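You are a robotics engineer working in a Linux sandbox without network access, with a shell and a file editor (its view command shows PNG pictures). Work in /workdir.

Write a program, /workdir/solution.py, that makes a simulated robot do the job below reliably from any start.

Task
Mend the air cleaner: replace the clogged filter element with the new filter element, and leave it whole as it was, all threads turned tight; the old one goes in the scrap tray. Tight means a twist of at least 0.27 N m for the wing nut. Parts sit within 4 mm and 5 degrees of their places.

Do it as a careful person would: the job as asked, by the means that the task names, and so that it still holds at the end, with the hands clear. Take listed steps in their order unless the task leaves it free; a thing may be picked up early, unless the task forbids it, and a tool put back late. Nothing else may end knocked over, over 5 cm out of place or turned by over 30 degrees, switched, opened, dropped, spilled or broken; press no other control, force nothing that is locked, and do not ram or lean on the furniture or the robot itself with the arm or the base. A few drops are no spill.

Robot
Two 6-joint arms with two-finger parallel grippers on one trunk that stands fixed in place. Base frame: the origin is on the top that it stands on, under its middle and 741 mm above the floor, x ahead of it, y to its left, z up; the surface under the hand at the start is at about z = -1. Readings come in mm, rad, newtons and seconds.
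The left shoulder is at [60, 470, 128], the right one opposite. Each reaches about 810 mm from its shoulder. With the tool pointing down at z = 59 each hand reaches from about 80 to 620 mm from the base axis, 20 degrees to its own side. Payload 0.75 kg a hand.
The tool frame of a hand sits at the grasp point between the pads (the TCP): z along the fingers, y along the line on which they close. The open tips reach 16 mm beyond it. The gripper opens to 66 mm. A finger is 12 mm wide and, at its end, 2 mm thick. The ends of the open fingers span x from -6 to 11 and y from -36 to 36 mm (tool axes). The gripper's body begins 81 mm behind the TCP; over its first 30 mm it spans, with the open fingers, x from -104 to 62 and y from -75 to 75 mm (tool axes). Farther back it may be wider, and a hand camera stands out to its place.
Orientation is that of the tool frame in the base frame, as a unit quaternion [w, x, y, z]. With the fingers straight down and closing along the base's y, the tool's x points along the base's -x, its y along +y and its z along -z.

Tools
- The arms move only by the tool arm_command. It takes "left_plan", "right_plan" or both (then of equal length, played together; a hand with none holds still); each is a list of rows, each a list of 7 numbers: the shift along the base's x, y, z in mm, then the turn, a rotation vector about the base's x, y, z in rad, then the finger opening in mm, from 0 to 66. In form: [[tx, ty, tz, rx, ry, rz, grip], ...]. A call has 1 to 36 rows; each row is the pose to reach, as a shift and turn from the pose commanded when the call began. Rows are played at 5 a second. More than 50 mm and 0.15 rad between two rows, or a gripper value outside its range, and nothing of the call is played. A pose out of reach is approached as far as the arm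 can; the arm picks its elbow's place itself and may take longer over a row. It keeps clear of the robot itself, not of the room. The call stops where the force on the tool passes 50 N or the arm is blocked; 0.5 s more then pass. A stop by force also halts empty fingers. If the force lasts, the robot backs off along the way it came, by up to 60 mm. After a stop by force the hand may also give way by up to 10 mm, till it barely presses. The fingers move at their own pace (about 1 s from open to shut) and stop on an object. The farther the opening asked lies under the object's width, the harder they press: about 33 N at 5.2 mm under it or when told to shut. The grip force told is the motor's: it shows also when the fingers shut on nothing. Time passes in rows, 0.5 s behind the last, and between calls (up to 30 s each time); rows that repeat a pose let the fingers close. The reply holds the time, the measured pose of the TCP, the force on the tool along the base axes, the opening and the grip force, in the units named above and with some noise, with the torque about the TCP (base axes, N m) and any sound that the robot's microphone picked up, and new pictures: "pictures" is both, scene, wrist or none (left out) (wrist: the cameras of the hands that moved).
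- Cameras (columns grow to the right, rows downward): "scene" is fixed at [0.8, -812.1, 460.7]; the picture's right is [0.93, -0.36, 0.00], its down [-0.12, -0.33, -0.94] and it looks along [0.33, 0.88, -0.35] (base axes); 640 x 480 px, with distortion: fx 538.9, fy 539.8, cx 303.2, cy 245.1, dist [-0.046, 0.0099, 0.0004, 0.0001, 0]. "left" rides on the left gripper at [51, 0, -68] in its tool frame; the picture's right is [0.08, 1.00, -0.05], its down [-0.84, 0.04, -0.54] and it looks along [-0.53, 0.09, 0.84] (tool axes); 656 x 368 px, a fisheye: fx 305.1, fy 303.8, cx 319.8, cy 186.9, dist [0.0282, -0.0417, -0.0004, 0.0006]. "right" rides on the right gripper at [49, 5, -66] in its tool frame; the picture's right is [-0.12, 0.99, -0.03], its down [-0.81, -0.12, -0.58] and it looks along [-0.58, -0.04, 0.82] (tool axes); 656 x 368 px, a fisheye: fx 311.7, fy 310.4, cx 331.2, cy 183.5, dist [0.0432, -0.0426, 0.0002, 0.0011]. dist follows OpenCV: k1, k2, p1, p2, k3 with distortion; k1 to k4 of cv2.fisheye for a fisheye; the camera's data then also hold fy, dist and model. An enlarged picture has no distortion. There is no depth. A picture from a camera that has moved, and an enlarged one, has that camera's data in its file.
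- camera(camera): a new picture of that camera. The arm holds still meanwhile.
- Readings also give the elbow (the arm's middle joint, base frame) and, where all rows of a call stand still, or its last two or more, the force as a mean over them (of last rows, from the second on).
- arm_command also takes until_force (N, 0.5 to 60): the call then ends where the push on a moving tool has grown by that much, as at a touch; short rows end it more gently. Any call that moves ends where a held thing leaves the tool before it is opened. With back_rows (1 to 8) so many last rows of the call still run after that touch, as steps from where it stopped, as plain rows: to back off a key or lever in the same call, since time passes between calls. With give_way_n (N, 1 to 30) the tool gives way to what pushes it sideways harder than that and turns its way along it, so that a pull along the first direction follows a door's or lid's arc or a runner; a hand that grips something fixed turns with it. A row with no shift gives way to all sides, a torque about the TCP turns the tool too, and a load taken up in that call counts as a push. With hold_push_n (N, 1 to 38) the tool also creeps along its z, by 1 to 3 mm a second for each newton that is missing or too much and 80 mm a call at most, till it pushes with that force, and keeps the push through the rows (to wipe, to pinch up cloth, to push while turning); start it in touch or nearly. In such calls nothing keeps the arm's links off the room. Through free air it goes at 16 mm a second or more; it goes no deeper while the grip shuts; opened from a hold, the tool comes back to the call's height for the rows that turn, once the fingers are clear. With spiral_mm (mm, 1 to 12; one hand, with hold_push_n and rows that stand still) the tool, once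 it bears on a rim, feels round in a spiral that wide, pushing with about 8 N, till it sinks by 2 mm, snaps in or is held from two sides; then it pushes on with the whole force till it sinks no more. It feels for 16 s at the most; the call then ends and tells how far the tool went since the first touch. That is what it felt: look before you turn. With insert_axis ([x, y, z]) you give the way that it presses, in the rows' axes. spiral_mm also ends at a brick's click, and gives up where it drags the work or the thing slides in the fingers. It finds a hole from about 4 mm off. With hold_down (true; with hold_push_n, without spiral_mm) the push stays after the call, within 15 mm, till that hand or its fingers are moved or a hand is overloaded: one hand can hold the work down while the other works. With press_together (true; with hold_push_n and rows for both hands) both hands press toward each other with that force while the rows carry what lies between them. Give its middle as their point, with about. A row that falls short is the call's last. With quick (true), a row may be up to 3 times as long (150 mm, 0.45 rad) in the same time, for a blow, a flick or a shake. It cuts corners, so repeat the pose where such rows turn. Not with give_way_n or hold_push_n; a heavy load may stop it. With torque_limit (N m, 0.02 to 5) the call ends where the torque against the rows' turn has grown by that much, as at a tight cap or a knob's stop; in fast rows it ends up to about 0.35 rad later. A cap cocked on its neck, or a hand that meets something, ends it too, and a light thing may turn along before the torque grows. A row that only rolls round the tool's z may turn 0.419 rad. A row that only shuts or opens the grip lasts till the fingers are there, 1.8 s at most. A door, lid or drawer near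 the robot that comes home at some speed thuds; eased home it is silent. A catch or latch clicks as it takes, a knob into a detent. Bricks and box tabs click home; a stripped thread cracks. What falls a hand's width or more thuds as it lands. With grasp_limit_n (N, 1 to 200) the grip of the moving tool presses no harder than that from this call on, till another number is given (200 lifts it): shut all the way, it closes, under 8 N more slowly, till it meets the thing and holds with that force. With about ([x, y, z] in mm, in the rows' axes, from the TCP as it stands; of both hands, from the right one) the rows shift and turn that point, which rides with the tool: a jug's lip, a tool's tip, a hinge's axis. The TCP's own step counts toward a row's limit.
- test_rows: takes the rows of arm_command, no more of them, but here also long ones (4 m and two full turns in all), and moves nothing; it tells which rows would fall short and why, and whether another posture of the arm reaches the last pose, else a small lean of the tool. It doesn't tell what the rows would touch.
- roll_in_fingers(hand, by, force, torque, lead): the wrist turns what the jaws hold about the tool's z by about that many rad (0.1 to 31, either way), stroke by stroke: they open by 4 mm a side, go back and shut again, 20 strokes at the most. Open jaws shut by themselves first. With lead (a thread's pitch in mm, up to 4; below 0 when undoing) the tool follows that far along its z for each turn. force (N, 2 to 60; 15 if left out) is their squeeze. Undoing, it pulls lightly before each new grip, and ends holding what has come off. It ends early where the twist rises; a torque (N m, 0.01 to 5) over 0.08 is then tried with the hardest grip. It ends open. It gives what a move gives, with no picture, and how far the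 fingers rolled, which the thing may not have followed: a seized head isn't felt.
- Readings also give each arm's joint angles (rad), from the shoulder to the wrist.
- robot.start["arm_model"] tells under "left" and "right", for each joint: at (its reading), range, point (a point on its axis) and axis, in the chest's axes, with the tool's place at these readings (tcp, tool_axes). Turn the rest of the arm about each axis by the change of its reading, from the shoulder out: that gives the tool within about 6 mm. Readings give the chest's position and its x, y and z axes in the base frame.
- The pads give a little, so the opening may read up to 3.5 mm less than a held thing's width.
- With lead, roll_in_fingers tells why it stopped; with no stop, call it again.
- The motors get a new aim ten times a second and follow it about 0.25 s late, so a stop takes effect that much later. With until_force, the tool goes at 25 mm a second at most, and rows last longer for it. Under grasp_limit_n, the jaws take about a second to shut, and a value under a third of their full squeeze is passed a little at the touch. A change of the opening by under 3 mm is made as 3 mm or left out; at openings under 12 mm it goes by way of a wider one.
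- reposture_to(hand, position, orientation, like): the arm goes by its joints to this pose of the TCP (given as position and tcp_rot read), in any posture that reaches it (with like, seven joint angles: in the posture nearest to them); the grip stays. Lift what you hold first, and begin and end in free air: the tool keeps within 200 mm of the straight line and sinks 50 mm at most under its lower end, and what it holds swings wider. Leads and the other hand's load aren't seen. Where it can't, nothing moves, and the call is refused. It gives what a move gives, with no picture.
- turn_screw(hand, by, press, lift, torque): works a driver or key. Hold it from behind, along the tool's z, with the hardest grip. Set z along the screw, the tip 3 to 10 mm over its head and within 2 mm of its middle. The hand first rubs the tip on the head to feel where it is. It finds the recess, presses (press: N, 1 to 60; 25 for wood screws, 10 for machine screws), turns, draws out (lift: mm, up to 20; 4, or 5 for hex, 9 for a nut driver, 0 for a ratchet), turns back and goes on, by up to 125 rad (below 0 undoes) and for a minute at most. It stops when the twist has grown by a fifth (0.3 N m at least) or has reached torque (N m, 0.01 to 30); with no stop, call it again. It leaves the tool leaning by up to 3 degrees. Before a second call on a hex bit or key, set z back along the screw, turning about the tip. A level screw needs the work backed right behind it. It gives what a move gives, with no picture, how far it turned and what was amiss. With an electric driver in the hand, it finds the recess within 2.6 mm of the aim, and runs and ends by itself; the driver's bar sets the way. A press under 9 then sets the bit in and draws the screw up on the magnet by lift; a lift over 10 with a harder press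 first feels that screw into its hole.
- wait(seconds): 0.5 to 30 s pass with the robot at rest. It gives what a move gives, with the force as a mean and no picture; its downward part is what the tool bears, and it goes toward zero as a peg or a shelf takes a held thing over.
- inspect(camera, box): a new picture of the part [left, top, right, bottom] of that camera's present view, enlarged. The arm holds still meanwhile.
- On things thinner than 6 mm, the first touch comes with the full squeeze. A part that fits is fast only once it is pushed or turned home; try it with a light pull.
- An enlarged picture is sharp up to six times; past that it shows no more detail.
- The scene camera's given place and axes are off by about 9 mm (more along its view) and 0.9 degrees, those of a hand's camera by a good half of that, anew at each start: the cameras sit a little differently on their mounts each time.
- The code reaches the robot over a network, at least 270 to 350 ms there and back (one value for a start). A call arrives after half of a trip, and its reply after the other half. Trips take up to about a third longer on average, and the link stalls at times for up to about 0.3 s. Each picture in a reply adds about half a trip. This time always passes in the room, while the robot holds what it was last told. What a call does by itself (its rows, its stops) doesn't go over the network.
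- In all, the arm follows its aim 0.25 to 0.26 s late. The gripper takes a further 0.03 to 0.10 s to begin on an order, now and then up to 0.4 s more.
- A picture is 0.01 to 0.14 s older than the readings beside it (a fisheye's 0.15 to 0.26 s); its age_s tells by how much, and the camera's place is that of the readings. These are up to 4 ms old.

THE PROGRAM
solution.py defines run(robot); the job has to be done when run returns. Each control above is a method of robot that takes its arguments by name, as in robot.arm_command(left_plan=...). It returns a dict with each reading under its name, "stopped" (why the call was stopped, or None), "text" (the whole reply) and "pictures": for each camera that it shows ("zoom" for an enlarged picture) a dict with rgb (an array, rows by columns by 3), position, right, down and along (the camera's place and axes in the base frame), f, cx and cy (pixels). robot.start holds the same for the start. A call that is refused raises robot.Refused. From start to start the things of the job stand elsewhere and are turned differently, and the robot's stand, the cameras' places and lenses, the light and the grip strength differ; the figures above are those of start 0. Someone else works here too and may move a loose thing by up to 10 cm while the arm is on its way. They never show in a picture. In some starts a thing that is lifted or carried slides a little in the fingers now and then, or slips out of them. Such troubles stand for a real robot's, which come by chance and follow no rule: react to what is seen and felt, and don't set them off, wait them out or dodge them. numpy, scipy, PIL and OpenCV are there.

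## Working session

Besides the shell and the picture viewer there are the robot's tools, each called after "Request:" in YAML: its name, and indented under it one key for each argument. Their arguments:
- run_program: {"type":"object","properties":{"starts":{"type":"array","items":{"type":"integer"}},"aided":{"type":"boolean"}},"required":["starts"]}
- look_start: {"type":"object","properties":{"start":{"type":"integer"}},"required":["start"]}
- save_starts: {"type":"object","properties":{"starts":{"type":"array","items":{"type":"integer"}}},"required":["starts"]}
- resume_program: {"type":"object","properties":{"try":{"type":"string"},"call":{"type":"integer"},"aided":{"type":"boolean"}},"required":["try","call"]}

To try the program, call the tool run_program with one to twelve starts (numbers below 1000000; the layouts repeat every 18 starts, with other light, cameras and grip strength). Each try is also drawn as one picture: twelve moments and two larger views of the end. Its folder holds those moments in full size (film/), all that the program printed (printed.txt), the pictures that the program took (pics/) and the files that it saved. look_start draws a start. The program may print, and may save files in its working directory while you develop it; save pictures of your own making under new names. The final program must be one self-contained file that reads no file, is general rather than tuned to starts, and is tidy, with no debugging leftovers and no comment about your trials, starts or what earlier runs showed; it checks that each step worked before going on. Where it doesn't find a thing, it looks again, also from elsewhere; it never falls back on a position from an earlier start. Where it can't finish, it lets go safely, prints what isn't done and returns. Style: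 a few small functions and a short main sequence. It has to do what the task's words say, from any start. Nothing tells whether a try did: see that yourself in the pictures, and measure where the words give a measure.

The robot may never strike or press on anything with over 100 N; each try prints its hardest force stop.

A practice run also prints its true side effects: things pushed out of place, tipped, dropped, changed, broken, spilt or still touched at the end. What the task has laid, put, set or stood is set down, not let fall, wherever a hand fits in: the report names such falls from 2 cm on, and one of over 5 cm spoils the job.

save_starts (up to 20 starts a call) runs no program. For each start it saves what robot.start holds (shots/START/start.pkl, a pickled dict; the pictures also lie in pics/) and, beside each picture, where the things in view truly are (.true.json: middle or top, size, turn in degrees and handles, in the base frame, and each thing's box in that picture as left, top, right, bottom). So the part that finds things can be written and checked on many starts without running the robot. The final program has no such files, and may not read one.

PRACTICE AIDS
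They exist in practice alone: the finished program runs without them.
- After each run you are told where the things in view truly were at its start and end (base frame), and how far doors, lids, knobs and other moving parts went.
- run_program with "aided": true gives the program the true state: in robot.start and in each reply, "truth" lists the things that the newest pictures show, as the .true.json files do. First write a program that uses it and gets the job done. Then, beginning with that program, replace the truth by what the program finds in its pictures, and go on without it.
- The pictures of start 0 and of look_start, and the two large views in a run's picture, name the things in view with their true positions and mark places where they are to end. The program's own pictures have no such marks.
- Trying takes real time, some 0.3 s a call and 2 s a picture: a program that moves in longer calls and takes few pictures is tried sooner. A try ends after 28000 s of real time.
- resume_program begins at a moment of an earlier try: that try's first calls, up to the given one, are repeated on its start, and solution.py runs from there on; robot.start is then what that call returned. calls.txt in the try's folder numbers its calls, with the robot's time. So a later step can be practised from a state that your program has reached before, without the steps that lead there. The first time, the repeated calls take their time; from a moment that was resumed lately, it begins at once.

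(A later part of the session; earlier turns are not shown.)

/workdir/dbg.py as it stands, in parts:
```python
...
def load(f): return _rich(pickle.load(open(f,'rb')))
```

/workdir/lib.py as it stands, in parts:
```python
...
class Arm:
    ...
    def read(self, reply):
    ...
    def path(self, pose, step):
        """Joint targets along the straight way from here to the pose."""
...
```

```bash
cd /workdir && tail -42 runs/034_start36/log.txt | head -30 | cut -c1-220; ls runs/034_start36 runs/034_start36/film; ls runs/034_start36/pics | tail -50 | tr '\n' ' '; cat src/y_debug.py
```

```text
   truth wing nut [359.0, -46.0, 149.0] yaw 80.0 tilt 0 [140.0, 159.0]
#130 c518 t901 gripped 11.9 -0.43
#131 c520 t907 STROKE 5@-1029
#132 c522 t910   grip shift 60 [-0.92 -0.59  3.05]
#133 c523 t910 nut 0.63 [ 0.28 -0.01  2.4 ] 79.47
   truth wing nut [359.0, -46.0, 149.0] yaw -100.0 tilt 0 [139.0, 158.0]
#134 c528 t922 gripped 11.9 -0.43
#135 c530 t928 STROKE 6@-850
#136 c533 t931 nut 0.68 [ 0.18 -0.01  2.48] 79.62
   truth wing nut [359.0, -46.0, 148.0] yaw 81.0 tilt 0 [139.0, 158.0]
#137 c539 t945 gripped 11.9 -0.43
#138 c541 t951 STROKE 8@-670
#139 c544 t954 nut 0.66 [ 0.22 -0.01  1.17] 79.63
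   truth wing nut [359.0, -46.0, 148.0] yaw -99.0 tilt 0 [138.0, 157.0]
#140 c549 t966 gripped 11.9 -0.43
#141 c551 t973 STROKE 6@-489
#142 c554 t976 nut 0.67 [ 0.32 -0.02  0.83] 79.44
   truth wing nut [359.0, -46.0, 147.0] yaw 80.0 tilt 0 [138.0, 157.0]
#143 c559 t988 gripped 11.9 -0.43
#144 c561 t995 STROKE 9@-310
#145 c564 t998 nut 0.67 [ 0.14 -0.01  0.38] 79.88
   truth wing nut [359.0, -46.0, 147.0] yaw -99.0 tilt 0 [137.0, 156.0]
#146 c569 t1010 gripped 11.9 -0.44
#147 c571 t1016 STROKE 3@-129
#148 c574 t1019 nut 0.69 [ 0.18 -0.01  0.29] 79.21
   truth wing nut [359.0, -46.0, 146.0] yaw 80.0 tilt 0 [137.0, 156.0]
  ! c578 t1030 stopped in row 1 (right hand): the force on the tool passed its limit at 104 N (the readings are from after the stop); the command
#149 c578 t1030   grip shift 0 [ -0.06  -0.56 -10.44]
#150 c578 t1030 gripped 0.0 -0.42
#151 c626 t1072 STROKE 10@-72 13@-70 12@-67 11@-66 14@-63 11@-61 12@-59 1@-69 4@-67 8@-67 2@-66 5@-65 8@-65 5@-65 10@-65 5@-65 6@-65 1@-65 8@-63 5@-62 3@-62 5@-62 7@-60 6@-57
runs/034_start36:
calls.txt
ck_cal.pkl
ck_fit_on_lid.pkl
ck_fit_on_new.pkl
ck_fit_on_sea.pkl
ck_scrap_clo.pkl
ck_screw_on_win.pkl
ck_take_off_lid.pkl
ck_take_off_sea.pkl
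ck_unscrew_win.pkl
dbg
film
film.png
log.txt
pics
printed.txt
solution.py
trace.pkl

runs/034_start36/film:
00_0s.png
01_36s.png
02_75s.png
03_133s.png
04_191s.png
05_272s.png
06_385s.png
07_533s.png
08_694s.png
09_858s.png
10_1007s.png
11_1117s.png
644_zoom.json 644_zoom.png 646_zoom.json 646_zoom.png 648_zoom.json 648_zoom.png 650_zoom.json 650_zoom.png 652_zoom.json 652_zoom.png 654_zoom.json 654_zoom.png 656_zoom.json 656_zoom.png 658_zoom.json 658_zoom.png 660_zoom.json 660_zoom.png 662_zoom.json 662_zoom.png 664_zoom.json 664_zoom.png 666_zoom.json 666_zoom.png 669_zoom.json 669_zoom.png 671_zoom.json 671_zoom.png 673_zoom.json 673_zoom.png 675_zoom.json 675_zoom.png 677_zoom.json 677_zoom.png 679_zoom.json 679_zoom.png 681_zoom.json 681_zoom.png 683_zoom.json 683_zoom.png 687_zoom.json 687_zoom.png 690_zoom.json 690_zoom.png 692_zoom.json 692_zoom.png 694_zoom.json 694_zoom.png 695_zoom.json 695_zoom.png 
# DEBUG
import pickle as _pk, time as _tm, os as _os
np.set_printoptions(precision=2, suppress=True, linewidth=200)
_N = [0, 0, 0.0, {}]
def _log(*a, **k):
    with open('log.txt', 'a') as f: print(*a, file=f)
def _fmt(a): return round(float(a), 2) if isinstance(a, (float, np.floating)) else a
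def _plain(o):
    if isinstance(o, Pose): return ('Pose', o.p, o.R)
    if isinstance(o, View): return ('View', {k: _plain(v) for k, v in o.__dict__.items() if k not in ('features', 'rgb', 'clear')}, cv2.imencode('.jpg', o.rgb, [1, 97, cv2.IMWRITE_JPEG_SAMPLING_FACTOR, cv2.IMWRITE_JPEG_SAMPLING_FACTOR_444])[1], cv2.imencode('.png', o.clear)[1])
    if isinstance(o, (list, tuple)): return [_plain(v) for v in o]
    if isinstance(o, dict): return {k: _plain(v) for k, v in o.items()}
    return o
def _rich(o):
    if isinstance(o, tuple) and o[0] == 'Pose': return Pose(o[1], o[2])
    if isinstance(o, tuple) and o[0] == 'View':
        v = View.__new__(View); v.__dict__.update(_rich(o[1])); v.features = {}; v.rgb = cv2.imdecode(o[2], 1); v.clear = cv2.imdecode(o[3], 0) if len(o) > 3 else np.pad(np.ones(v.size[::-1] - 6, np.uint8), 3); return v
    if isinstance(o, list): return [_rich(v) for v in o]
    if isinstance(o, dict): return {k: _rich(v) for k, v in o.items()}
    return o
def _draw(show):
    v = show[0]; im = cv2.convertScaleAbs(v.rgb[..., ::-1], alpha=1.3)
    for outs, pose in zip(show[1::2], show[2::2]):
        for o in outs:
            for u in o.seen(v, pose)[1]: cv2.circle(im, tuple(int(a) for a in u.round()), 1, (0, 255, 0), -1)
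    return im
def note(*a, show=None, keep=None):
    _N[0] += 1
    _log(f'#{_N[0]} c{_N[1]} t{_N[2]:.0f}', *map(_fmt, a), flush=True)
    _os.makedirs('dbg', exist_ok=True); name = f'dbg/{_N[0]:03d}_' + str(a[0]).replace(' ', '_')
    if show:
        cv2.imwrite(name + '.jpg', _draw(show))
        keep = dict(view=show[0], poses=list(show[2::2]), keep=keep)
    if keep is not None: _pk.dump(_plain(dict(data=keep, truth=_N[3], cell={k: v for k, v in _C[0].__dict__.items() if k in ('top', 'scale')})), open(name + '.pkl', 'wb'))
_C = [None]
class Spy:
    def __init__(s, r):
        s.r = r; s.start = r.start; s.Refused = r.Refused
        for t in r.start.get('truth') or []: _N[3][t['name']] = t
    def __getattr__(s, n):
        def f(**k):
            r = getattr(s.r, n)(**k); _N[1] += 1; _N[2] = r.get('time', _N[2])
            for t in r.get('truth') or []: _N[3][t['name']] = t
            if n not in ('camera', 'inspect'):
                odd = [l for l in r['text'].split('\n') if not l.startswith(('time', 'left_', 'right_', 'chest', 'left joints', 'right joints', 'stops so far'))]
                if odd or r['stopped']: _log(f'  ! c{_N[1]} t{_N[2]:.0f}', str(r['stopped'] or odd)[:130], flush=True)
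            return r
        return f
def truth(*names):
    for n, t in _N[3].items():
        if any(w in n for w in names): _log('   truth', n, t.get('centre'), 'yaw', t['yaw'], 'tilt', t.get('tilt'), t.get('foot_top_z'))
def checkpoint(cell, name):
    arms = [{k: (cell.parts.index(v) if k == 'load' and v else v) for k, v in a.__dict__.items() if k not in ('robot', 'reply')} for a in cell.arms]
    _pk.dump(_plain(dict(cell={k: v for k, v in cell.__dict__.items() if k not in ('arms', 'parts')}, parts=[p.pose for p in cell.parts], arms=arms, n=_N)), open(f'ck_{name}.pkl', 'wb'))
    _log('CHECKPOINT', name, 'call', _N[1])
def restore(robot, path):
    d = _rich(_pk.load(open(path, 'rb'))); cell = Cell.__new__(Cell); cell.__dict__.update(d['cell']); cell.arms = []; _N[:] = d['n']
    cell.parts = make_parts(cell.scale)
    for p, q in zip(cell.parts, d['parts']): p.pose = q
    for a in d['arms']:
        arm = Arm.__new__(Arm); arm.__dict__.update(a); arm.robot = robot; arm.reply = robot.start; cell.arms.append(arm)
        if arm.load is not None: arm.load = cell.parts[arm.load]
    _C[0] = cell
    return cell
def _trace(arm, q0, targets, lag, contact):
    with open('trace.pkl', 'ab') as f: _pk.dump(dict(call=_N[1], t=_N[2], arm=arm.name, q0=q0, targets=np.array(targets), q=arm.q, led=lag, lag=arm.lag, err=arm.slack_error.copy(), contact=contact, force=arm.reply[arm.name + '_wrist_force'], moment=arm.reply[arm.name + '_moment']), f)
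def guarded(f):
    def g(robot):
        import traceback
        try: f(robot)
        except Exception as e: _log(traceback.format_exc()); print('FAILED', repr(e)[:200])
    return g
```

View /workdir/runs/034_start36/film.png

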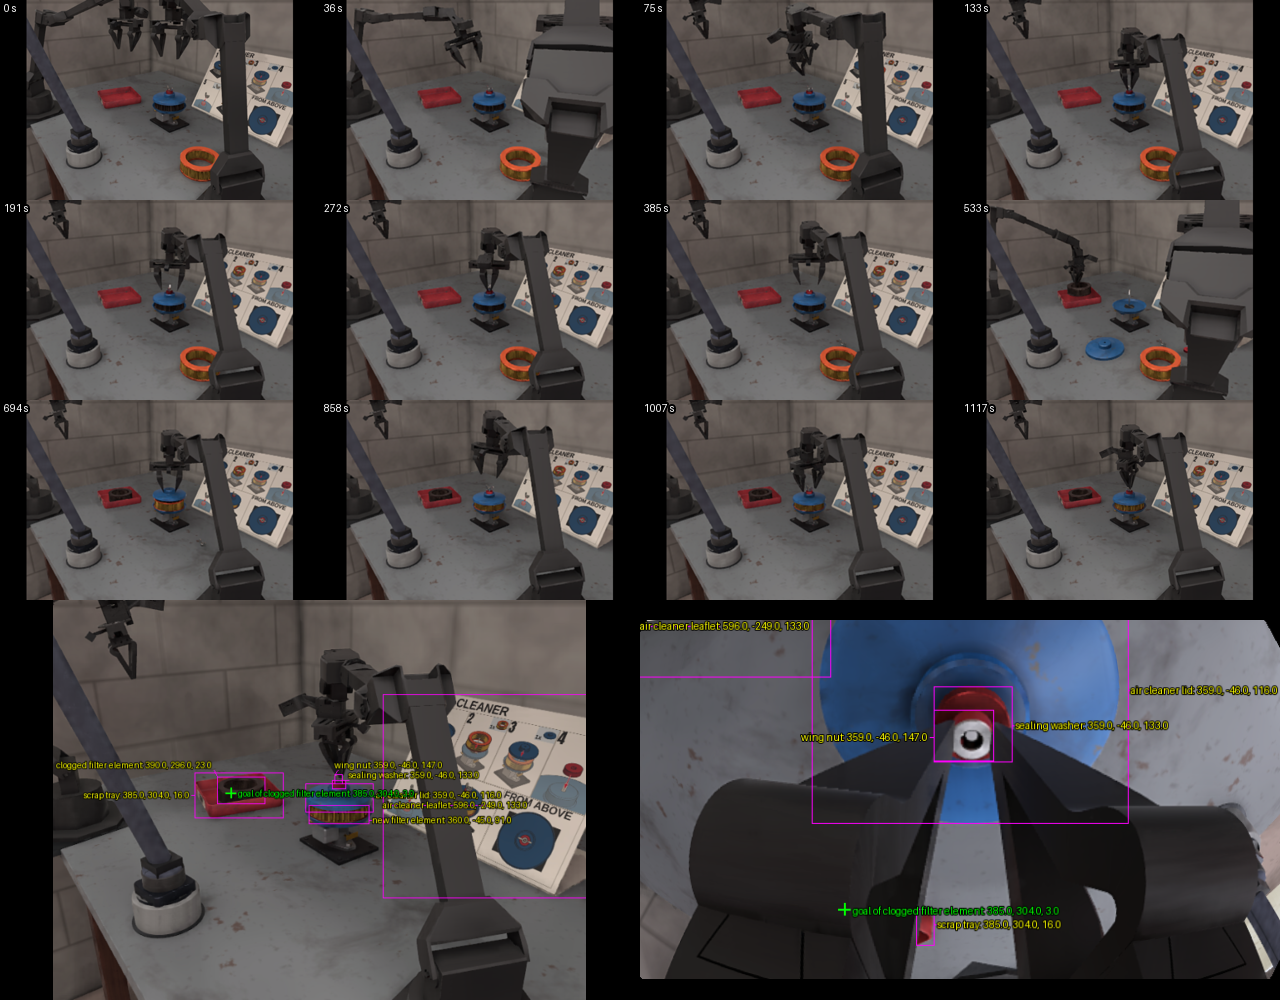

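```bash
cd /workdir && cat tr.py; python3 tr.py 034_start36 566 582 2>&1 | cut -c1-220; sed -n 570,584p runs/034_start36/calls.txt; grep -n "def park" -A16 src/e_cell.py src/f_handle.py | cut -c1-170; grep -n "def free_hands" -A22 src/*.py | cut -c1-170; grep -n "def travel" -A32 src/*.py | cut -c1-170
```

```text
import pickle,sys,numpy as np
from lib import *
def trace(run):
    out=[]
    with open(f'runs/{run}/trace.pkl','rb') as f:
        while True:
            try: out.append(pickle.load(f))
            except EOFError: return out
def I(v): return ' '.join(f'{x*1000:4.0f}' for x in np.clip(v,-0.999,9.999))
if __name__=='__main__':
    print('call n c | last step | q-target | lag | err low | err high | Fz')
    for d in trace(sys.argv[1]):
        if int(sys.argv[2])<=d['call']<=int(sys.argv[3]):
            T=np.vstack([d['q0'],d['targets']])
            print(d['call'],len(d['targets']),int(d['contact']),'|',I((T[-1]-T[0])[:5]),'|',I((d['q']-T[-1])[:5]),'|',I(d['lag'][:5]),'|',I(d['err'][0][:3]),'|',I(d['err'][1][:3]),'|',round(d['force'][2]))
call n c | last step | q-target | lag | err low | err high | Fz
566 28 0 |    8   36  -60   -1   20 |   -0   -2    1    0    3 |   -3    6   11   -0    0 |   -1    1    4 |    1   -1   -4 | -4
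570 26 1 |   -7  -34   59    2  -27 |    1    5   -7   -3    7 |   -3   51   -5   -3   11 |   -1    1    4 |    1   -1   -4 | 0
576 28 0 |    7   31  -54    1   19 |   -0   -4    7    2   -1 |   -4    4   18    2   -3 |   -1    1    4 |    1   -1   -4 | -5
579 9 1 |   -9   20   -5    3    7 |  -13  -30   27   20  -19 |  -10   17   30   20  -15 |   -1   -1    4 |    1   -1   -2 | 15
581 1 1 |   13   29  -25  -20   17 |  -13  -26   21   20  -13 |  -17  -20   34   23  -15 |   -1   -1    4 |    1   -1   -2 | 16
570 1015.8 s arm_command
571 1016.1 s inspect
572 1017.3 s arm_command
573 1018.9 s arm_command
574 1019.2 s inspect
575 1020.6 s reposture_to
576 1027.0 s arm_command
577 1028.0 s arm_command
578 1029.7 s arm_command
579 1032.7 s arm_command
580 1033.0 s inspect
581 1034.4 s arm_command
582 1034.8 s inspect
583 1036.2 s arm_command
584 1036.5 s inspect
src/e_cell.py:34:def park(arm):
src/e_cell.py-35-    pose = arm.aimed(own_side(arm), 340, 0.25)
src/e_cell.py-36-    if length(arm.pose.p - pose.p) > 40:
src/e_cell.py-37-        if arm.pose.p[2] < 230:
src/e_cell.py-38-            arm.move(arm.eased(arm.pose.raised(240 - arm.pose.p[2])), step=15)
src/e_cell.py-39-        arm.move(pose)
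src/e_cell.py-40-
src/e_cell.py-41-
src/e_cell.py-42-def overview(arm):
src/e_cell.py-43-    park(arm)
src/e_cell.py-44-    return arm.zoom(own_side(arm), 400)
src/e_cell.py-45-
src/e_cell.py-46-
src/e_cell.py-47-def wide_views(cell):
src/e_cell.py-48-    """More and more views of the table from high up."""
src/e_cell.py-49-    views = [overview(arm) for arm in cell.arms]
src/e_cell.py-50-    yield views
src/f_handle.py:320:def free_hands(cell):
src/f_handle.py-321-    """Put down what the hands hold, and take them up."""
src/f_handle.py-322-    for arm in cell.arms:
src/f_handle.py-323-        try:
src/f_handle.py-324-            if arm.load:
src/f_handle.py-325-                put_aside(cell, arm)
src/f_handle.py-326-        except Trouble as trouble:
src/f_handle.py-327-            note("TROUBLE", trouble)
src/f_handle.py-328-            if arm.load:
src/f_handle.py-329-                raise
src/f_handle.py-330-        if arm.pose.p[2] < 230:
src/f_handle.py-331-            arm.set_grip(max(arm.opening + 16, 36))
src/f_handle.py-332-            arm.move(arm.eased(arm.pose.raised(45)), step=8)
src/f_handle.py-333-
src/f_handle.py-334-
src/f_handle.py-335-def bring(cell, part, goal, put, is_there, get=take):
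src/f_handle.py-336-    """Carry the part to the goal, as often as it takes till it is seen there."""
src/f_handle.py-337-    for _ in range(9):
src/f_handle.py-338-        arm = locate(cell, part, goal)
src/f_handle.py-339-        try:
src/f_handle.py-340-            if part.pose.tilt > 1:
src/f_handle.py-341-                stand_up(cell, arm, part)
src/f_handle.py-342-            elif is_there(arm):
src/f_handle.py:30:def travel(cell, arm, pose, grip=None):
src/f_handle.py-31-    """Go to the pose, crossing the table higher than all that stands on it."""
src/f_handle.py-32-    cell.make_room_for(arm)
src/f_handle.py-33-    hang = TIP_Z + (arm.load.height + 0.2 * arm.load.radius if arm.load else 10)
src/f_handle.py-34-    height = cell.on_axis(STUD_TIP)[2] + hang + 15
src/f_handle.py-35-    way = [end.raised(height - end.p[2]) for end in (arm.pose, pose) if end.p[2] < height - 5]
src/f_handle.py-36-    swept = np.vstack([forward(arm.shoulder, q + arm.offsets)(HAND_HULL) for q in arm.path(pose, 22)])
src/f_handle.py-37-    direct = flat_distance(arm.pose.p, pose.p) < 25 and crowding(cell, swept, pose(TIPS)) < IMPOSSIBLE
src/f_handle.py-38-    for goal in [pose] if direct else way + [pose]:
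src/f_handle.py-39-        if not arm.move(arm.eased(goal), grip if flat_distance(goal.p, pose.p) < 1 else None, step=22):
src/f_handle.py-40-            raise Trouble(f"the {arm.name} arm was stopped on its way")
src/f_handle.py-41-
src/f_handle.py-42-
src/f_handle.py-43-def strain(cell, arm, tool):
src/f_handle.py-44-    """How awkward a pose of the tool is."""
src/f_handle.py-45-    q = arm.joints(tool)
src/f_handle.py-46-    stretch = length(tool.p - HAND * tool.R[:, 2] - arm.shoulder)
src/f_handle.py-47-    cost = 0.3 * q[5] ** 2 + q[3] ** 2 + max(0, stretch - 540) / 15 + IMPOSSIBLE * (not arm.reaches(tool, 0.6))
src/f_handle.py-48-    return cost + crowding(cell, tool(HAND_HULL), tool(TIPS))
src/f_handle.py-49-
src/f_handle.py-50-
src/f_handle.py-51-def tool_for(cell, arm, pose, held, yaws=ALL_ROUND):
src/f_handle.py-52-    """The easiest pose of the tool that has the part on the pose's axis, with the hand at any of the yaws."""
src/f_handle.py-53-    held = held @ Pose(R=rot_z(bearing(held.R[1]) - np.pi / 2))
src/f_handle.py-54-    return min((pose @ Pose(R=rot_z(yaw)) @ held.inverse() for yaw in yaws), key=lambda tool: strain(cell, arm, tool))
src/f_handle.py-55-
src/f_handle.py-56-
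src/f_handle.py-57-def usual_hold(part, lean=0.0, side=1):
src/f_handle.py-58-    """The part's pose in the tool frame when it is held with the tool leaning about the closing line."""
src/f_handle.py-59-    pads = [0, side * part.grasp_offset, part.grasp_height + 5 * abs(np.sin(lean))]
src/f_handle.py-60-    return (Pose(pads, rot_y(-lean) @ DOWN) @ Pose(-PADS)).inverse()
src/f_handle.py-61-
src/f_handle.py-62-
```

```bash
cd /workdir && grep -h -B0 "passed its limit" runs/02[4-9]_*/log.txt runs/03*/log.txt | wc -l; for d in runs/02[4-9]_* runs/03*; do if [ -f $d/log.txt ]; then grep -A2 "passed its limit" $d/log.txt | grep -v truth | sed -e 's/(the readings.*//' -e 's/the force on the tool passed its limit//' | cut -c1-110 | sed "s|^|${d#runs/} |"; fi; done | grep -v -- ' --$' | head -90; ls -d runs/02[4-9]_* runs/03* | wc -l
```

```text
14
030_start101   ! c1071 t1757 stopped in row 2 (left hand):  at 50 N 
030_start101   ! c1074 t1760 stopped in row 2 (left hand):  at 50 N 
030_start101 #268 c1098 t1783 PROBE whole on y-174 23@-174 33@-174 20@-174 19@-174 19@-174 13@-174 39@-174 0@-175 7@-177 16
030_start101 #269 c1100 t1786   grip shift 60 [ 0.01  0.83 -4.15]
030_start59   ! c683 t1163 stopped in row 4 (left hand):  at 50 N 
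030_start59 #188 c689 t1172   twist 1.72 -0.24 13.9 2.8
030_start59 #189 c690 t1173   twist 1.78 -0.21 13.9 5.8
031_start38   ! c552 t1007 stopped in row 3 (left hand):  at 50 N 
031_start38 #128 c553 t1008 lowered 4.75 5.07 -2.4 -2.5
031_start38 #129 c554 t1008 held wing nut 0.4 13.6 [ 4.01  0.19 16.14] [-0.   -0.3  -3.06 -0.    0.   -1.48]
031_start54   ! c114 t227 stopped in row 1 (right hand):  at 50 N 
031_start54 #40 c115 t228 gripped 11.9 0.44
031_start54 #41 c123 t246 pull 13 0.09 -27.5 11.9
034_start36   ! c578 t1030 stopped in row 1 (right hand):  at 104 N 
034_start36 #149 c578 t1030   grip shift 0 [ -0.06  -0.56 -10.44]
034_start36 #150 c578 t1030 gripped 0.0 -0.42
034_start36   ! c642 t1109 stopped in row 7 (right hand):  at 50 N 
034_start36   ! c644 t1113 stopped in row 7 (right hand): the arm was blocked (hand on something outside); the commanded p
034_start36   ! c646 t1116 stopped in row 4 (right hand):  at 62 N 
83
```

```bash
cd /workdir && cat mont.py; ls runs/034_start36/pics/*.png | tail -40 | xargs -n1 basename | tr '\n' ' '; grep -c inspect runs/034_start36/calls.txt; awk '$1>=571 && /inspect/{printf "%s ",$1}' runs/034_start36/calls.txt; cat runs/034_start36/pics/695_zoom.json | head -c 600
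```

```text
import sys,cv2,numpy as np
def mont(files,out,cols=3,scale=1.0):
    ims=[]
    for f in files:
        im=cv2.imread(f) if isinstance(f,str) else f
        if scale!=1: im=cv2.resize(im,None,fx=scale,fy=scale,interpolation=cv2.INTER_AREA if scale<1 else cv2.INTER_CUBIC)
        else: im=im.copy()
        if isinstance(f,str):
            p=f.split('/'); t=(p[-3]+' ' if len(p)>2 else '')+p[-1][:-4]
            cv2.putText(im,t,(3,12),0,0.4,(0,0,0),3);cv2.putText(im,t,(3,12),0,0.4,(0,255,255),1)
        ims.append(im)
    h=max(i.shape[0] for i in ims);w=max(i.shape[1] for i in ims)
    rows=(len(ims)+cols-1)//cols
    m=np.zeros((rows*h,cols*w,3),np.uint8)
    for k,i in enumerate(ims): m[k//cols*h:k//cols*h+i.shape[0],k%cols*w:k%cols*w+i.shape[1]]=i
    cv2.imwrite(out,m)
if __name__=='__main__':
    mont(sys.argv[3:],'/tmp/m.jpg',int(sys.argv[1]),float(sys.argv[2]))
577_zoom.png 584_zoom.png 587_zoom.png 595_zoom.png 598_zoom.png 606_zoom.png 609_zoom.png 616_zoom.png 619_zoom.png 627_zoom.png 630_zoom.png 636_zoom.png 638_zoom.png 640_zoom.png 642_zoom.png 644_zoom.png 646_zoom.png 648_zoom.png 650_zoom.png 652_zoom.png 654_zoom.png 656_zoom.png 658_zoom.png 660_zoom.png 662_zoom.png 664_zoom.png 666_zoom.png 669_zoom.png 671_zoom.png 673_zoom.png 675_zoom.png 677_zoom.png 679_zoom.png 681_zoom.png 683_zoom.png 687_zoom.png 690_zoom.png 692_zoom.png 694_zoom.png 695_zoom.png 143
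571 574 580 582 584 586 588 590 592 594 596 598 600 602 604 606 608 610 612 614 616 618 620 622 624 626 630 633 635 637 638 {"position": [376.7, -83.3, 232.4], "right": [-0.9009, -0.4327, -0.0322], "down": [-0.3715, 0.7307, 0.5727], "along": [-0.2243, 0.5279, -0.8192], "f": 1138.2, "cx": 275.0, "cy": 656.9, "age_s": 0.204}
```

```bash
cd /workdir && python3 mont.py 4 0.5 $(for n in 627 630 636 638 650 669 683 687 690 692 694 695; do echo runs/034_start36/pics/${n}_zoom.png; done)
```

```text
(no output)
```

View /tmp/m.jpg

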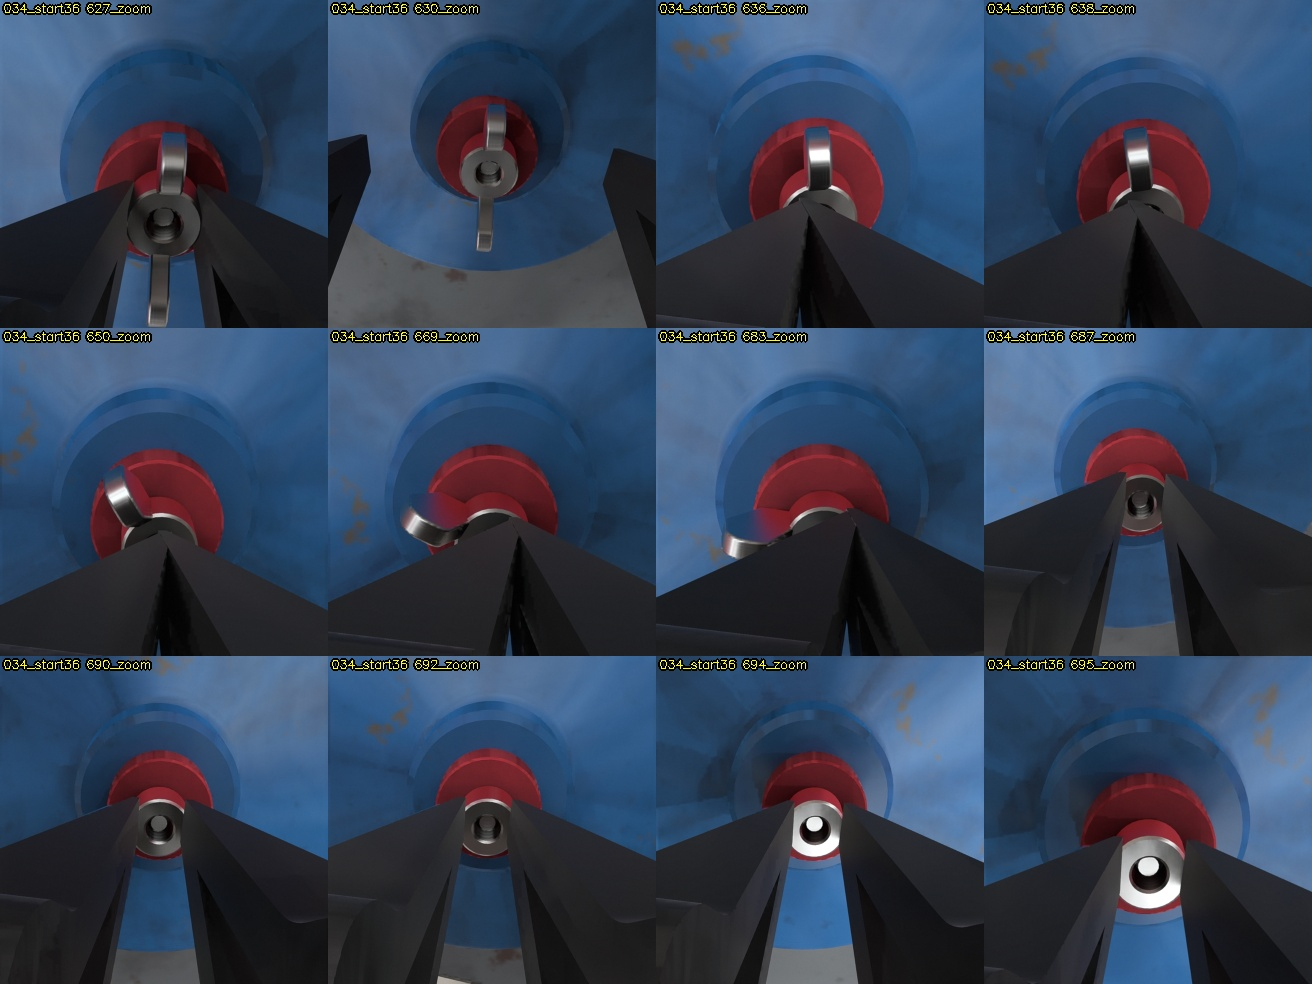

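```bash
cd /workdir && cat > hz.py <<'E'
import glob,re,sys,pickle,os
for d in sorted(glob.glob('runs/02[468]_*')+glob.glob('runs/03[4-9]_*'),key=lambda d:int(d.split('start')[1])%18):
    if not os.path.exists(d+'/log.txt'): continue
    L=re.findall(r'truth wing nut \[.*?, .*?, (.*?)\] yaw (\S+) tilt \S+ \[(.*?), (.*?)\]',open(d+'/log.txt').read())
    if not L or 'CHECKPOINT tighten' not in open(d+'/log.txt').read(): continue
    f=lambda t:'/'.join(str(int(float(t[i]))) for i in (2,0,3))
    print(int(d.split('start')[1])%18,d[5:],f(L[0]),f(L[-1]),'' if f(L[0])==f(L[-1]) else 'DIFF')
E
python3 hz.py; grep -n "set_grip" src/*.py | cut -c1-150
```

```text
0 026_start54 137/146/156 137/146/156 
0 024_start36 137/146/156 137/146/156 
1 024_start37 138/148/157 138/148/157 
1 026_start55 138/148/157 138/148/157 
2 028_start110 152/163/174 151/162/172 DIFF
2 024_start38 152/163/174 151/162/173 DIFF
3 026_start57 147/157/168 147/157/168 
3 024_start39 147/157/168 147/157/168 
4 024_start40 156/167/178 156/167/178 
5 024_start41 143/153/164 142/152/163 DIFF
5 026_start59 143/153/164 142/152/163 DIFF
6 024_start42 134/143/153 133/143/152 DIFF
7 024_start43 159/170/181 158/169/180 DIFF
8 024_start44 142/152/162 142/152/162 
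9 024_start45 158/169/180 158/169/180 
9 026_start63 158/169/180 158/169/180 
10 024_start46 154/164/175 152/163/173 DIFF
11 026_start47 145/155/166 145/155/166 
11 028_start101 145/155/166 145/155/166 
12 026_start48 136/146/155 136/146/155 
13 024_start49 147/158/168 147/158/168 
13 026_start67 147/158/168 147/158/168 
14 026_start50 154/165/176 154/165/176 
15 026_start51 147/157/168 147/157/168 
16 026_start52 155/166/177 155/166/177 
17 026_start53 152/163/174 150/161/172 DIFF
src/c_kin.py:204:    def set_grip(self, grip, **options):
src/e_cell.py:111:            arm.set_grip(opening)
src/f_handle.py:183:    arm.set_grip(width + 22)
src/f_handle.py:187:    if not 0.7 * width < arm.set_grip(0, grasp_limit_n=200) < 1.2 * width + 3:
src/f_handle.py:218:    arm.set_grip(arm.opening + 16)
src/f_handle.py:331:            arm.set_grip(max(arm.opening + 16, 36))
src/g_nut.py:38:    arm.set_grip(0, grasp_limit_n=200)
src/g_nut.py:87:        arm.set_grip(ROUND_WINGS)
src/g_nut.py:116:            arm.set_grip(ROUND_WINGS)
src/g_nut.py:134:    arm.set_grip(ROUND_WINGS)
```

```bash
cd /workdir && sed -n 62,320p src/f_handle.py; sed -n 335,420p src/f_handle.py
```

```text
def plan_grasp(cell, arm, part, goal, best_lean):
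    """The tool's pose on the part that also serves at the goal, as near to the best lean as can be."""
    yaws = (0, np.pi) if isinstance(part, Nut) else ALL_ROUND
    ends = [part.pose] + [Pose(goal)] * (not isinstance(part, Nut))
    rise = 0 if part.grasp_offset else (part.entry - part.seat) * cell.scale
    for lean in best_lean + np.r_[0:0.75:0.05, -0.1:-0.6:-0.1]:
        choices = []
        for held in (usual_hold(part, lean, side) for side in (1, -1)):
            tools = [tool_for(cell, arm, end.raised(rise), held, yaws) for end in ends]
            choices.append((sum(strain(cell, arm, tool) for tool in tools), tools[0].raised(-rise)))
        cost, tool = min(choices, key=lambda choice: choice[0])
        if cost < IMPOSSIBLE:
            note("grasp", part.name, arm.name, "lean", lean, "cost", cost, arm.joints(tool))
            return tool
    raise Trouble(f"the {part.name} is out of reach")


def viewpoint(cell, arm, aim, back, roll):
    """The cost and the pose of a look at the aim from that far, or from as far as the hand needs."""
    choices = []
    for far in range(back, max(back + 1, 240), 25):
        tool = arm.eased(arm.aimed(aim, far, 0, roll), UP * far, 0.7)
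        sight = np.linspace(tool(arm.mount.p), aim, 5)[1:4]
        cost = crowding(cell, tool(HAND_HULL), aim) + crowding(cell, sight, aim) / 10
        choices.append((cost + far / 15 + 0.3 * roll ** 2, tool))
    return min(choices, key=lambda choice: choice[0])


def look_down(cell, arm, aim, back, radius):
    """Views of a place from two sides."""
    costs, tools = zip(*(viewpoint(cell, arm, aim, back, roll) for roll in np.linspace(-2.4, 2.4, 7)))
    first = np.add(costs[:-2], costs[2:]).argmin()
    if first != 2 or tools[first].p[2] > aim[2] + back + 5: note("  viewpoint", first, np.array(costs), tools[first].p[2] - aim[2], tools[first + 2].p[2] - aim[2])
    views = []
    for tool in sorted((tools[first], tools[first + 2]), key=lambda tool: abs(arm.joints(tool)[5] - arm.q[5])):
        travel(cell, arm, tool, 66)
        views.append(arm.zoom(aim, radius))
    return views


def look_closely(cell, arm, part, place):
    """Measure the part if it lies about there."""
    for _ in range(2):
        back = 130 if part.large else 65
        views = look_down(cell, arm, place + UP * part.height / 2, back, 1.25 * part.radius + 24)
        pose, score = part.measure(views, place)
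        note("measured " + part.name, score, pose.p, pose.p - place, np.degrees(pose.tilt), show=(views[0], part.outlines, pose), keep=views[1]); truth(part.name.split()[0])
        if score < part.least_score:
            return False
        place, before = part.under(pose), place
        if length(place - before) < 12:
            break
    part.pose = pose.raised(max(0, cell.table - 1.5 - place[2]))
    return True


def ground(cell, part, places):
    """The places at the height where the part would come to rest."""
    off_axis = flat_distance(places, cell.top) / cell.scale
    on_cleaner = cell.on_axis(part.seat + 8 if part.large else -13)[2]
    return np.c_[places[:, :2], np.where(off_axis < 60, on_cleaner, cell.table)]


def likely_places(cell, part):
    """Places where the part may be: where it was, then what shows farther and farther from there."""
    if cell.open_table is None:
        for views in wide_views(cell):
            yield from part.hints(views, box([280, 0, cell.table], (230, 600, 0), 8))
        return
    last = part.pose.p
    if last[2] > cell.table + 50:
        yield cell.on_axis(part.seat)
    yield ground(cell, part, last[None])[0]
    places = ground(cell, part, cell.open_table)
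    reach = np.min([flat_distance(places, arm.shoulder) for arm in cell.arms], 0)
    aims = places[(reach > 190) & (reach < 560) & (cell.clutter.query(places[:, :2])[0] > 60)]
    for _ in range(20):
        aim = aims[flat_distance(aims, last).argmin()]
        views = look_down(cell, cell.nearest_arm(aim), np.r_[aim[:2], cell.table], 250, 140 + part.radius)
        note("search", aim, show=(views[0],), keep=views[1]); truth(part.name.split()[0])
        yield from part.hints(views, places[flat_distance(places, aim) < 170])
        aims = aims[flat_distance(aims, aim) > 150]
        if not len(aims):
            return


def locate(cell, part, goal):
    """Find the part anew, and give the arm that suits it and the goal best."""
    for _ in range(3):
        try:
            for place in likely_places(cell, part):
                arm = cell.nearest_arm(place, goal)
                if flat_distance(arm.shoulder, place) < FULL_REACH and look_closely(cell, arm, part, place):
                    return arm
        except Trouble as trouble:
            note("TROUBLE", trouble)
            free_hands(cell)
    raise Trouble(f"the {part.name} was not found")


def check_hold(arm):
    """See how the part sits in the fingers."""
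    part = arm.load
    view = arm.zoom((arm.pose @ arm.held)(UP * part.height * 0.7), 1.2 * part.radius + 14)
    view.pose = view.tool.inverse() @ view.pose
    held, score = part.measure_held(view, arm.grasped)
    note("held " + part.name, score, arm.opening, held.p, arm.held.step_to(held) * [1, 1, 1, 57, 57, 57], show=(view, part.outlines, held), keep=arm.grasped); truth(part.name.split()[0])
    if score > 0.3:
        arm.held = held
    part.pose = arm.pose @ arm.held


def close_on(cell, arm, part, tool, width):
    """Come down on the part, if it still lies there, and grip it where it has that width."""
    travel(cell, arm, tool.raised(32), 66)
    view = arm.zoom(part.pose(UP * part.height * 0.7), 1.2 * part.radius + 14)
    pose, score = part.match([view], [part.pose.R], part.pose.p, (3, 3, 0), [2, 2, 1, 0.01, 0.01, 0.01])
    note("hover " + part.name, score, pose.p - part.pose.p, show=(view, part.outlines, pose)); truth(part.name.split()[0])
    if score < part.least_score:
        raise Trouble(f"the {part.name} is no longer where it was")
    arm.set_grip(width + 22)
    if not arm.move(tool, step=5):
        raise Trouble(f"the hand met something on its way to the {part.name}")
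    arm.correct(tool, flat=1.2, height=1.5 if part.large else 1.0)
    if not 0.7 * width < arm.set_grip(0, grasp_limit_n=200) < 1.2 * width + 3:
        raise Trouble(f"the fingers missed the {part.name}")
    arm.has(part, arm.pose)


def take(cell, arm, part, goal, lean=0.0):
    """Pick the part up, clear of the stud if it is on it."""
    tool = plan_grasp(cell, arm, part, goal, lean)
    close_on(cell, arm, part, tool, part.width)
    on_stud = flat_distance(part.pose.p, cell.top) < 45
    rise = cell.on_axis(STUD_TIP)[2] - part.pose.p[2] + 12 if on_stud else 25
    arm.command([arm.joints(arm.eased(tool.raised(z), arm.held.p)) for z in np.arange(3, rise + 4, 4)], contact=True)
    check_hold(arm)


def lower(arm, tool, above, below):
    """Step down towards the pose till something bears the load; gives how high over the pose that is."""
    least = np.inf
    for z in np.arange(above, -below, -2.5):
        whole = arm.move(arm.eased(tool.raised(z), arm.held.p, 0.5), step=2, contact=True)
        height = arm.pose(arm.held.p)[2] - tool(arm.held.p)[2]
        least = min(least, arm.support)
        if not whole or height - z > 8 or arm.support > max(least, 3) + (7 if height - z > 2.2 else 13):
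            break
    note("lowered", z, height, arm.support, least)
    return height


def let_go(arm):
    """Open the fingers and draw them out upwards."""
    part, arm.load = arm.load, None
    arm.set_grip(arm.opening + 16)
    arm.move(arm.eased(arm.pose.raised(part.height + 12)), step=6)


def set_down(cell, arm, place, above=8):
    """Set the load down at the place; False if something is in the way."""
    part = arm.load
    travel(cell, arm, tool_for(cell, arm, Pose(place), arm.held).raised(above + 22))
    check_hold(arm)
    tool = tool_for(cell, arm, Pose(place), arm.held)
    arm.settle(arm.eased(tool.raised(above + 2)), step=8, point=arm.held.p, flat=2.5, height=3)
    if lower(arm, tool, above, 25) > 14:
        arm.move(arm.eased(arm.pose.raised(25)), step=8)
        return False
    let_go(arm)
    part.pose = Pose(np.r_[part.pose.p[:2], place[2]])
    return True


def put_aside(cell, arm):
    part = arm.load
    for _ in range(3):
        if part.aside is not None and set_down(cell, arm, part.aside):
            return
        choose_places(cell, arm, [part])
    raise Trouble(f"there is no room to put the {part.name} down")


def stand_up(cell, arm, part):
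    """Right a part that lies on its side: take it with the hand leaning one way, and set it down leaning the other."""
    pads = part.pose(UP * part.waist)
    level = Pose([*pads[:2], max(pads[2], part.under(part.pose)[2] + 6.5)], rot_z(part.pose.yaw - np.pi / 2))
    grasps = [(lean, level @ Pose(R=rot_y(lean) @ DOWN @ rot_z(roll)) @ Pose(-PADS))
              for lean in (0.55, 0, -0.3, -0.55) for roll in (0, np.pi)]
    lean, tool = min(grasps, key=lambda grasp: strain(cell, arm, grasp[1]) - 40 * grasp[0])
    note("stand up", lean, strain(cell, arm, tool), arm.joints(tool))
    if strain(cell, arm, tool) > IMPOSSIBLE:
        raise Trouble(f"the {part.name} is out of reach")
    close_on(cell, arm, part, tool, 1.95 * part.radius)
    swing = 1.2 if lean > 0 else 0
    arm.grasped = arm.held = tool.inverse() @ level @ Pose(R=rot_y(swing)) @ Pose(-UP * 0.8 * part.radius)
    put_aside(cell, arm)


def offers(cell, arm, yaws=ALL_ROUND):
    """Lower the load towards its seat, each time a little elsewhere; gives the tool's pose with the load seated."""
    part = arm.load
    seat = Pose(cell.on_axis(part.seat))
    above = (part.entry - part.seat) * cell.scale + 5
    clear = (STUD_TIP - part.seat) * cell.scale + 14 + 0.15 * part.radius
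    travel(cell, arm, arm.eased(tool_for(cell, arm, seat, arm.held, yaws).raised(clear), arm.held.p))
    check_hold(arm)
    for shift in ((0, 0), (0, 0), (2, 0), (-2, 0), (0, 2), (0, -2)):
        tool = tool_for(cell, arm, seat, arm.held, yaws)
        tool = tool.shifted(tool.R @ [*shift, 0] * [1, 1, 0])
        now = part.pose.p[2] - seat.p[2]
        way = [arm.eased(tool.raised(z), arm.held.p, 0.5) for z in np.linspace(max(now, above), above, 12)]
        arm.move(way[0], step=5)
        arm.command([arm.joints(pose) for pose in way[1:]])
        arm.correct(way[-1], arm.held.p, flat=0.8, height=3)
        lower(arm, tool, above - 2.5, 12)
        check_hold(arm)
        note("offered", part.name, part.pose.p - seat.p, np.degrees(part.pose.tilt))
        yield tool


def is_seated(cell, part, within=3.0, tilt=0.07):
    return length(part.pose.p - cell.on_axis(part.seat)) < within and part.pose.tilt < tilt


def put_on(cell, arm):
    """Lower the load over the stud onto its seat."""
    for _ in offers(cell, arm):
        if is_seated(cell, arm.load, 6, 0.2):
            return let_go(arm)
    raise Trouble(f"the {arm.load.name} would not go onto its seat")


def see_tray(cell, arm):
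    """Look, past the load if there is one, at where the tray is now."""
    for roll in (0, 0.8, -0.8, 1.6, -1.6):
        pose = arm.aimed(cell.tray, 250, 0.15, roll)
        travel(cell, arm, pose @ Pose(arm.held.p * [0, 2, 0]) if arm.load else pose)
        view = arm.zoom(cell.tray, 260)
        tray = tray_in([view], cell.tray[2])
        note("tray now", tray, show=(view,)); truth("tray")
        if tray is not None:
            cell.tray = tray
            return
    find_tray(cell)


def put_in_tray(cell, arm):
    for _ in range(4):
        see_tray(cell, arm)
        floor = cell.tray - UP * (TRAY_HEIGHT - 4)
        room_for_finger = 0.08 * (floor - tool_for(cell, arm, Pose(floor), arm.held).p) * [1, 1, 0]
        if set_down(cell, arm, floor + room_for_finger, TRAY_HEIGHT + 6):
            return
    raise Trouble(f"the {arm.load.name} would not go into the tray")


def free_hands(cell):
def bring(cell, part, goal, put, is_there, get=take):
    """Carry the part to the goal, as often as it takes till it is seen there."""
    for _ in range(9):
        arm = locate(cell, part, goal)
        try:
            if part.pose.tilt > 1:
                stand_up(cell, arm, part)
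            elif is_there(arm):
                return
            else:
                get(cell, arm, part, goal)
                put(cell, arm)
        except Trouble as trouble:
            note("TROUBLE", trouble); truth(part.name.split()[0])
            free_hands(cell)
    raise Trouble(f"the {part.name} could not be brought to its place")


def take_off(cell, part, get=take):
    def on_table(arm):
        return not part.fell and part.pose.p[2] < cell.table + 10

    bring(cell, part, part.aside, put_aside, on_table, get)


def scrap(cell, part):
    def in_tray(arm):
        if part.fell or part.pose.p[2] > cell.table + 12 or part.pose.tilt > 0.1:
            return False
        see_tray(cell, arm)
        return flat_distance(part.pose.p, cell.tray) < 45

    bring(cell, part, cell.tray, put_in_tray, in_tray)


def fit_on(cell, part):
    bring(cell, part, cell.on_axis(part.seat), put_on, lambda arm: not part.fell and is_seated(cell, part))
```

```bash
cd /workdir; cat > hz2.py <<'E'
import glob,re,sys,pickle,os
seen={}
for d in sorted(glob.glob('runs/02[468]_*'),key=lambda d:int(d.split('start')[1])%18):
    try:
        a=pickle.load(open(d+'/ck_cal.pkl','rb'))['n'][3]; b=pickle.load(open(d+'/ck_fit_on_sea.pkl','rb'))['n'][3]; c=pickle.load(open(d+'/ck_tighten_win.pkl','rb'))['n'][3]
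    except FileNotFoundError: continue
    t=lambda e:(e['foot_top_z'][0],e['centre'][2],e['foot_top_z'][1])
    out=[]
    for x,y in (('clogged filter element','new filter element'),('air cleaner lid',)*2,('sealing washer',)*2):
        out.append(' '.join(''.join('-0+'[int(max(-1,min(1,v-u)))+1] for u,v in zip(t(a[x]),t(s[y]))) for s in (b,c)))
    print(int(d.split('start')[1])%18,d[5:],' | '.join(out))
print(c['wing nut']); print(c['new filter element']); print(a['clogged filter element']); print(a['new filter element'])
E
python3 hz2.py
```

```text
0 026_start54 000 000 | 000 000 | 000 000
0 024_start36 000 000 | 000 000 | 000 000
1 024_start37 000 000 | 000 000 | 000 000
1 026_start55 000 000 | 000 000 | 000 000
2 028_start110 000 000 | 000 000 | 000 000
2 024_start38 000 000 | 000 000 | 000 000
3 026_start57 000 000 | 000 000 | 000 000
3 024_start39 000 000 | 000 000 | 000 000
4 024_start40 000 000 | 000 000 | 000 000
5 024_start41 000 000 | 000 000 | 000 000
5 026_start59 000 000 | 000 000 | 000 000
6 024_start42 000 000 | 000 000 | 000 000
7 024_start43 000 000 | 000 000 | 000 000
8 024_start44 000 000 | 000 000 | 000 000
9 024_start45 000 000 | 000 000 | 000 000
9 026_start63 000 000 | 000 000 | 000 000
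10 024_start46 000 000 | 000 000 | 000 000
11 026_start47 000 000 | 000 000 | 000 000
11 028_start101 000 000 | 000 000 | 000 000
12 026_start48 000 000 | 000 000 | 000 000
13 024_start49 000 000 | 000 000 | 000 000
13 026_start67 000 000 | 000 000 | 000 000
14 026_start50 000 000 | 000 000 | 000 000
15 026_start51 000 000 | 000 000 | 000 000
16 026_start52 000 000 | 000 000 | 000 000
17 026_start53 000 000 | 000 000 | 000 000
{'name': 'wing nut', 'centre': [328.0, -98.0, 161.0], 'size': [40.0, 15.0, 22.0], 'yaw': -29.0, 'tilt': 0, 'foot_top_z': [150.0, 172.0]}
{'name': 'new filter element', 'centre': [327.0, -96.0, 97.0], 'size': [133.0, 133.0, 45.0], 'yaw': 115.0, 'tilt': 0, 'foot_top_z': [74.0, 119.0]}
{'name': 'clogged filter element', 'centre': [328.0, -98.0, 97.0], 'size': [133.0, 133.0, 45.0], 'yaw': -99.0, 'tilt': 0, 'foot_top_z': [74.0, 119.0]}
{'name': 'new filter element', 'centre': [138.0, -307.0, 13.0], 'size': [133.0, 133.0, 45.0], 'yaw': 85.0, 'tilt': 0, 'foot_top_z': [-9.0, 36.0]}
```

```bash
cd /workdir; sed -n '/^def run/,$p' main_var.py; for d in runs/031_*; do echo "$d"; grep PROBE $d/log.txt | cut -d' ' -f4- | cut -c1-330; done
```

```text
def run(robot):
    n = 0
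    while True:
        try: _os.mkdir(f"/workdir/var/{n}"); break
        except FileExistsError: n += 1
    cell = _C[0] = Cell(Spy(robot))
    nut, washer, lid, old, new = survey(cell)
    arm = cell.nearest_arm(cell.top)
    tag = ["washer", "lid", "old", "press"][n % 4]
    print("variant", tag)
    unscrew(cell, nut); checkpoint(cell, "unscrew")
    middle = {"washer": [], "lid": [(take_off, lid), (fit_on, lid)],
              "old": [(take_off, lid), (scrap, old), (fit_on, old), (fit_on, lid)],
              "press": [(take_off, lid), (scrap, old), (fit_on, new), (fit_on, lid)]}[tag]
    for step, part in [(take_off, washer)] + middle + [(fit_on, washer)]:
        step(cell, part); checkpoint(cell, step.__name__ + "_" + part.name[:3])
    if tag == "press": press_stack(cell, arm, nut)
    screw_on(cell, nut); checkpoint(cell, "screw_on")
    tighten(cell, nut); checkpoint(cell, "tighten"); truth("lid", "washer", "element")
    probe(cell, arm, nut, -1, 9, tag + " back", 24)
    withdraw(cell)
runs/031_start0
PROBE old back y-49 26@-49 28@-49 25@-49 22@-49 11@-49 10@-49 29@-49 41@-46 33@-41 26@-37 23@-31 10@-26 3@-21 5@-16 5@-12 6@-7 5@-3 7@2 5@7 -1@12 6@16 4@20 7@25 9@29 open 12.7
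runs/031_start13
PROBE old back y-34 35@-34 32@-30 34@-26 27@-22 19@-17 12@-12 13@-7 9@0 4@5 6@10 8@15 9@20 9@24 7@29 5@33 8@38 2@43 6@47 9@52 11@57 6@61 4@66 10@70 7@75 open 13.7
runs/031_start18
PROBE washer back y-50 27@-50 32@-50 27@-50 22@-50 17@-50 26@-50 44@-46 38@-42 30@-37 23@-32 15@-27 8@-22 7@-17 11@-13 5@-8 7@-3 4@1 4@5 5@10 11@15 6@19 4@24 4@29 6@33 open 12.8
runs/031_start36
PROBE washer back y-48 33@-45 33@-41 30@-37 22@-32 14@-27 10@-22 11@-18 6@-13 5@-8 4@-4 9@0 5@5 7@10 5@14 4@19 4@24 4@28 7@33 6@37 3@42 6@46 4@51 4@56 4@60 open 11.9
runs/031_start38
PROBE press back y-36 41@-35 43@-35 33@-35 34@-35 31@-34 26@-34 20@-34 49@-34 96@-33 62@-27 109@-24 124@-20 113@-15 86@-10 71@-4 91@0 80@5 77@10 61@15 55@19 48@24 1@31 4@36 2@40 open 14.1
runs/031_start49
PROBE lid back y-35 42@-21 20@-21 25@-21 18@-16 14@-11 9@-7 5@-2 4@2 6@7 10@11 7@16 5@20 8@25 7@29 8@34 5@38 4@43 5@47 7@52 6@57 3@61 9@65 4@70 6@75 open 13.7
runs/031_start54
PROBE lid back y-49 30@-48 27@-44 27@-41 27@-36 19@-31 9@-26 7@-21 6@-16 2@-11 5@-6 7@-2 9@3 2@8 5@12 7@17 2@22 5@27 10@31 7@36 4@40 5@45 9@50 2@54 6@59 open 12.1
runs/031_start67
PROBE press back y-135 37@-135 36@-135 34@-134 29@-134 18@-134 22@-134 22@-134 51@-133 59@-131 79@-129 150@-126 163@-118 149@-115 112@-111 11@-102 113@-101 120@-97 113@-93 106@-88 93@-83 66@-77 57@-72 37@-67 21@-61 open 14.5
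```

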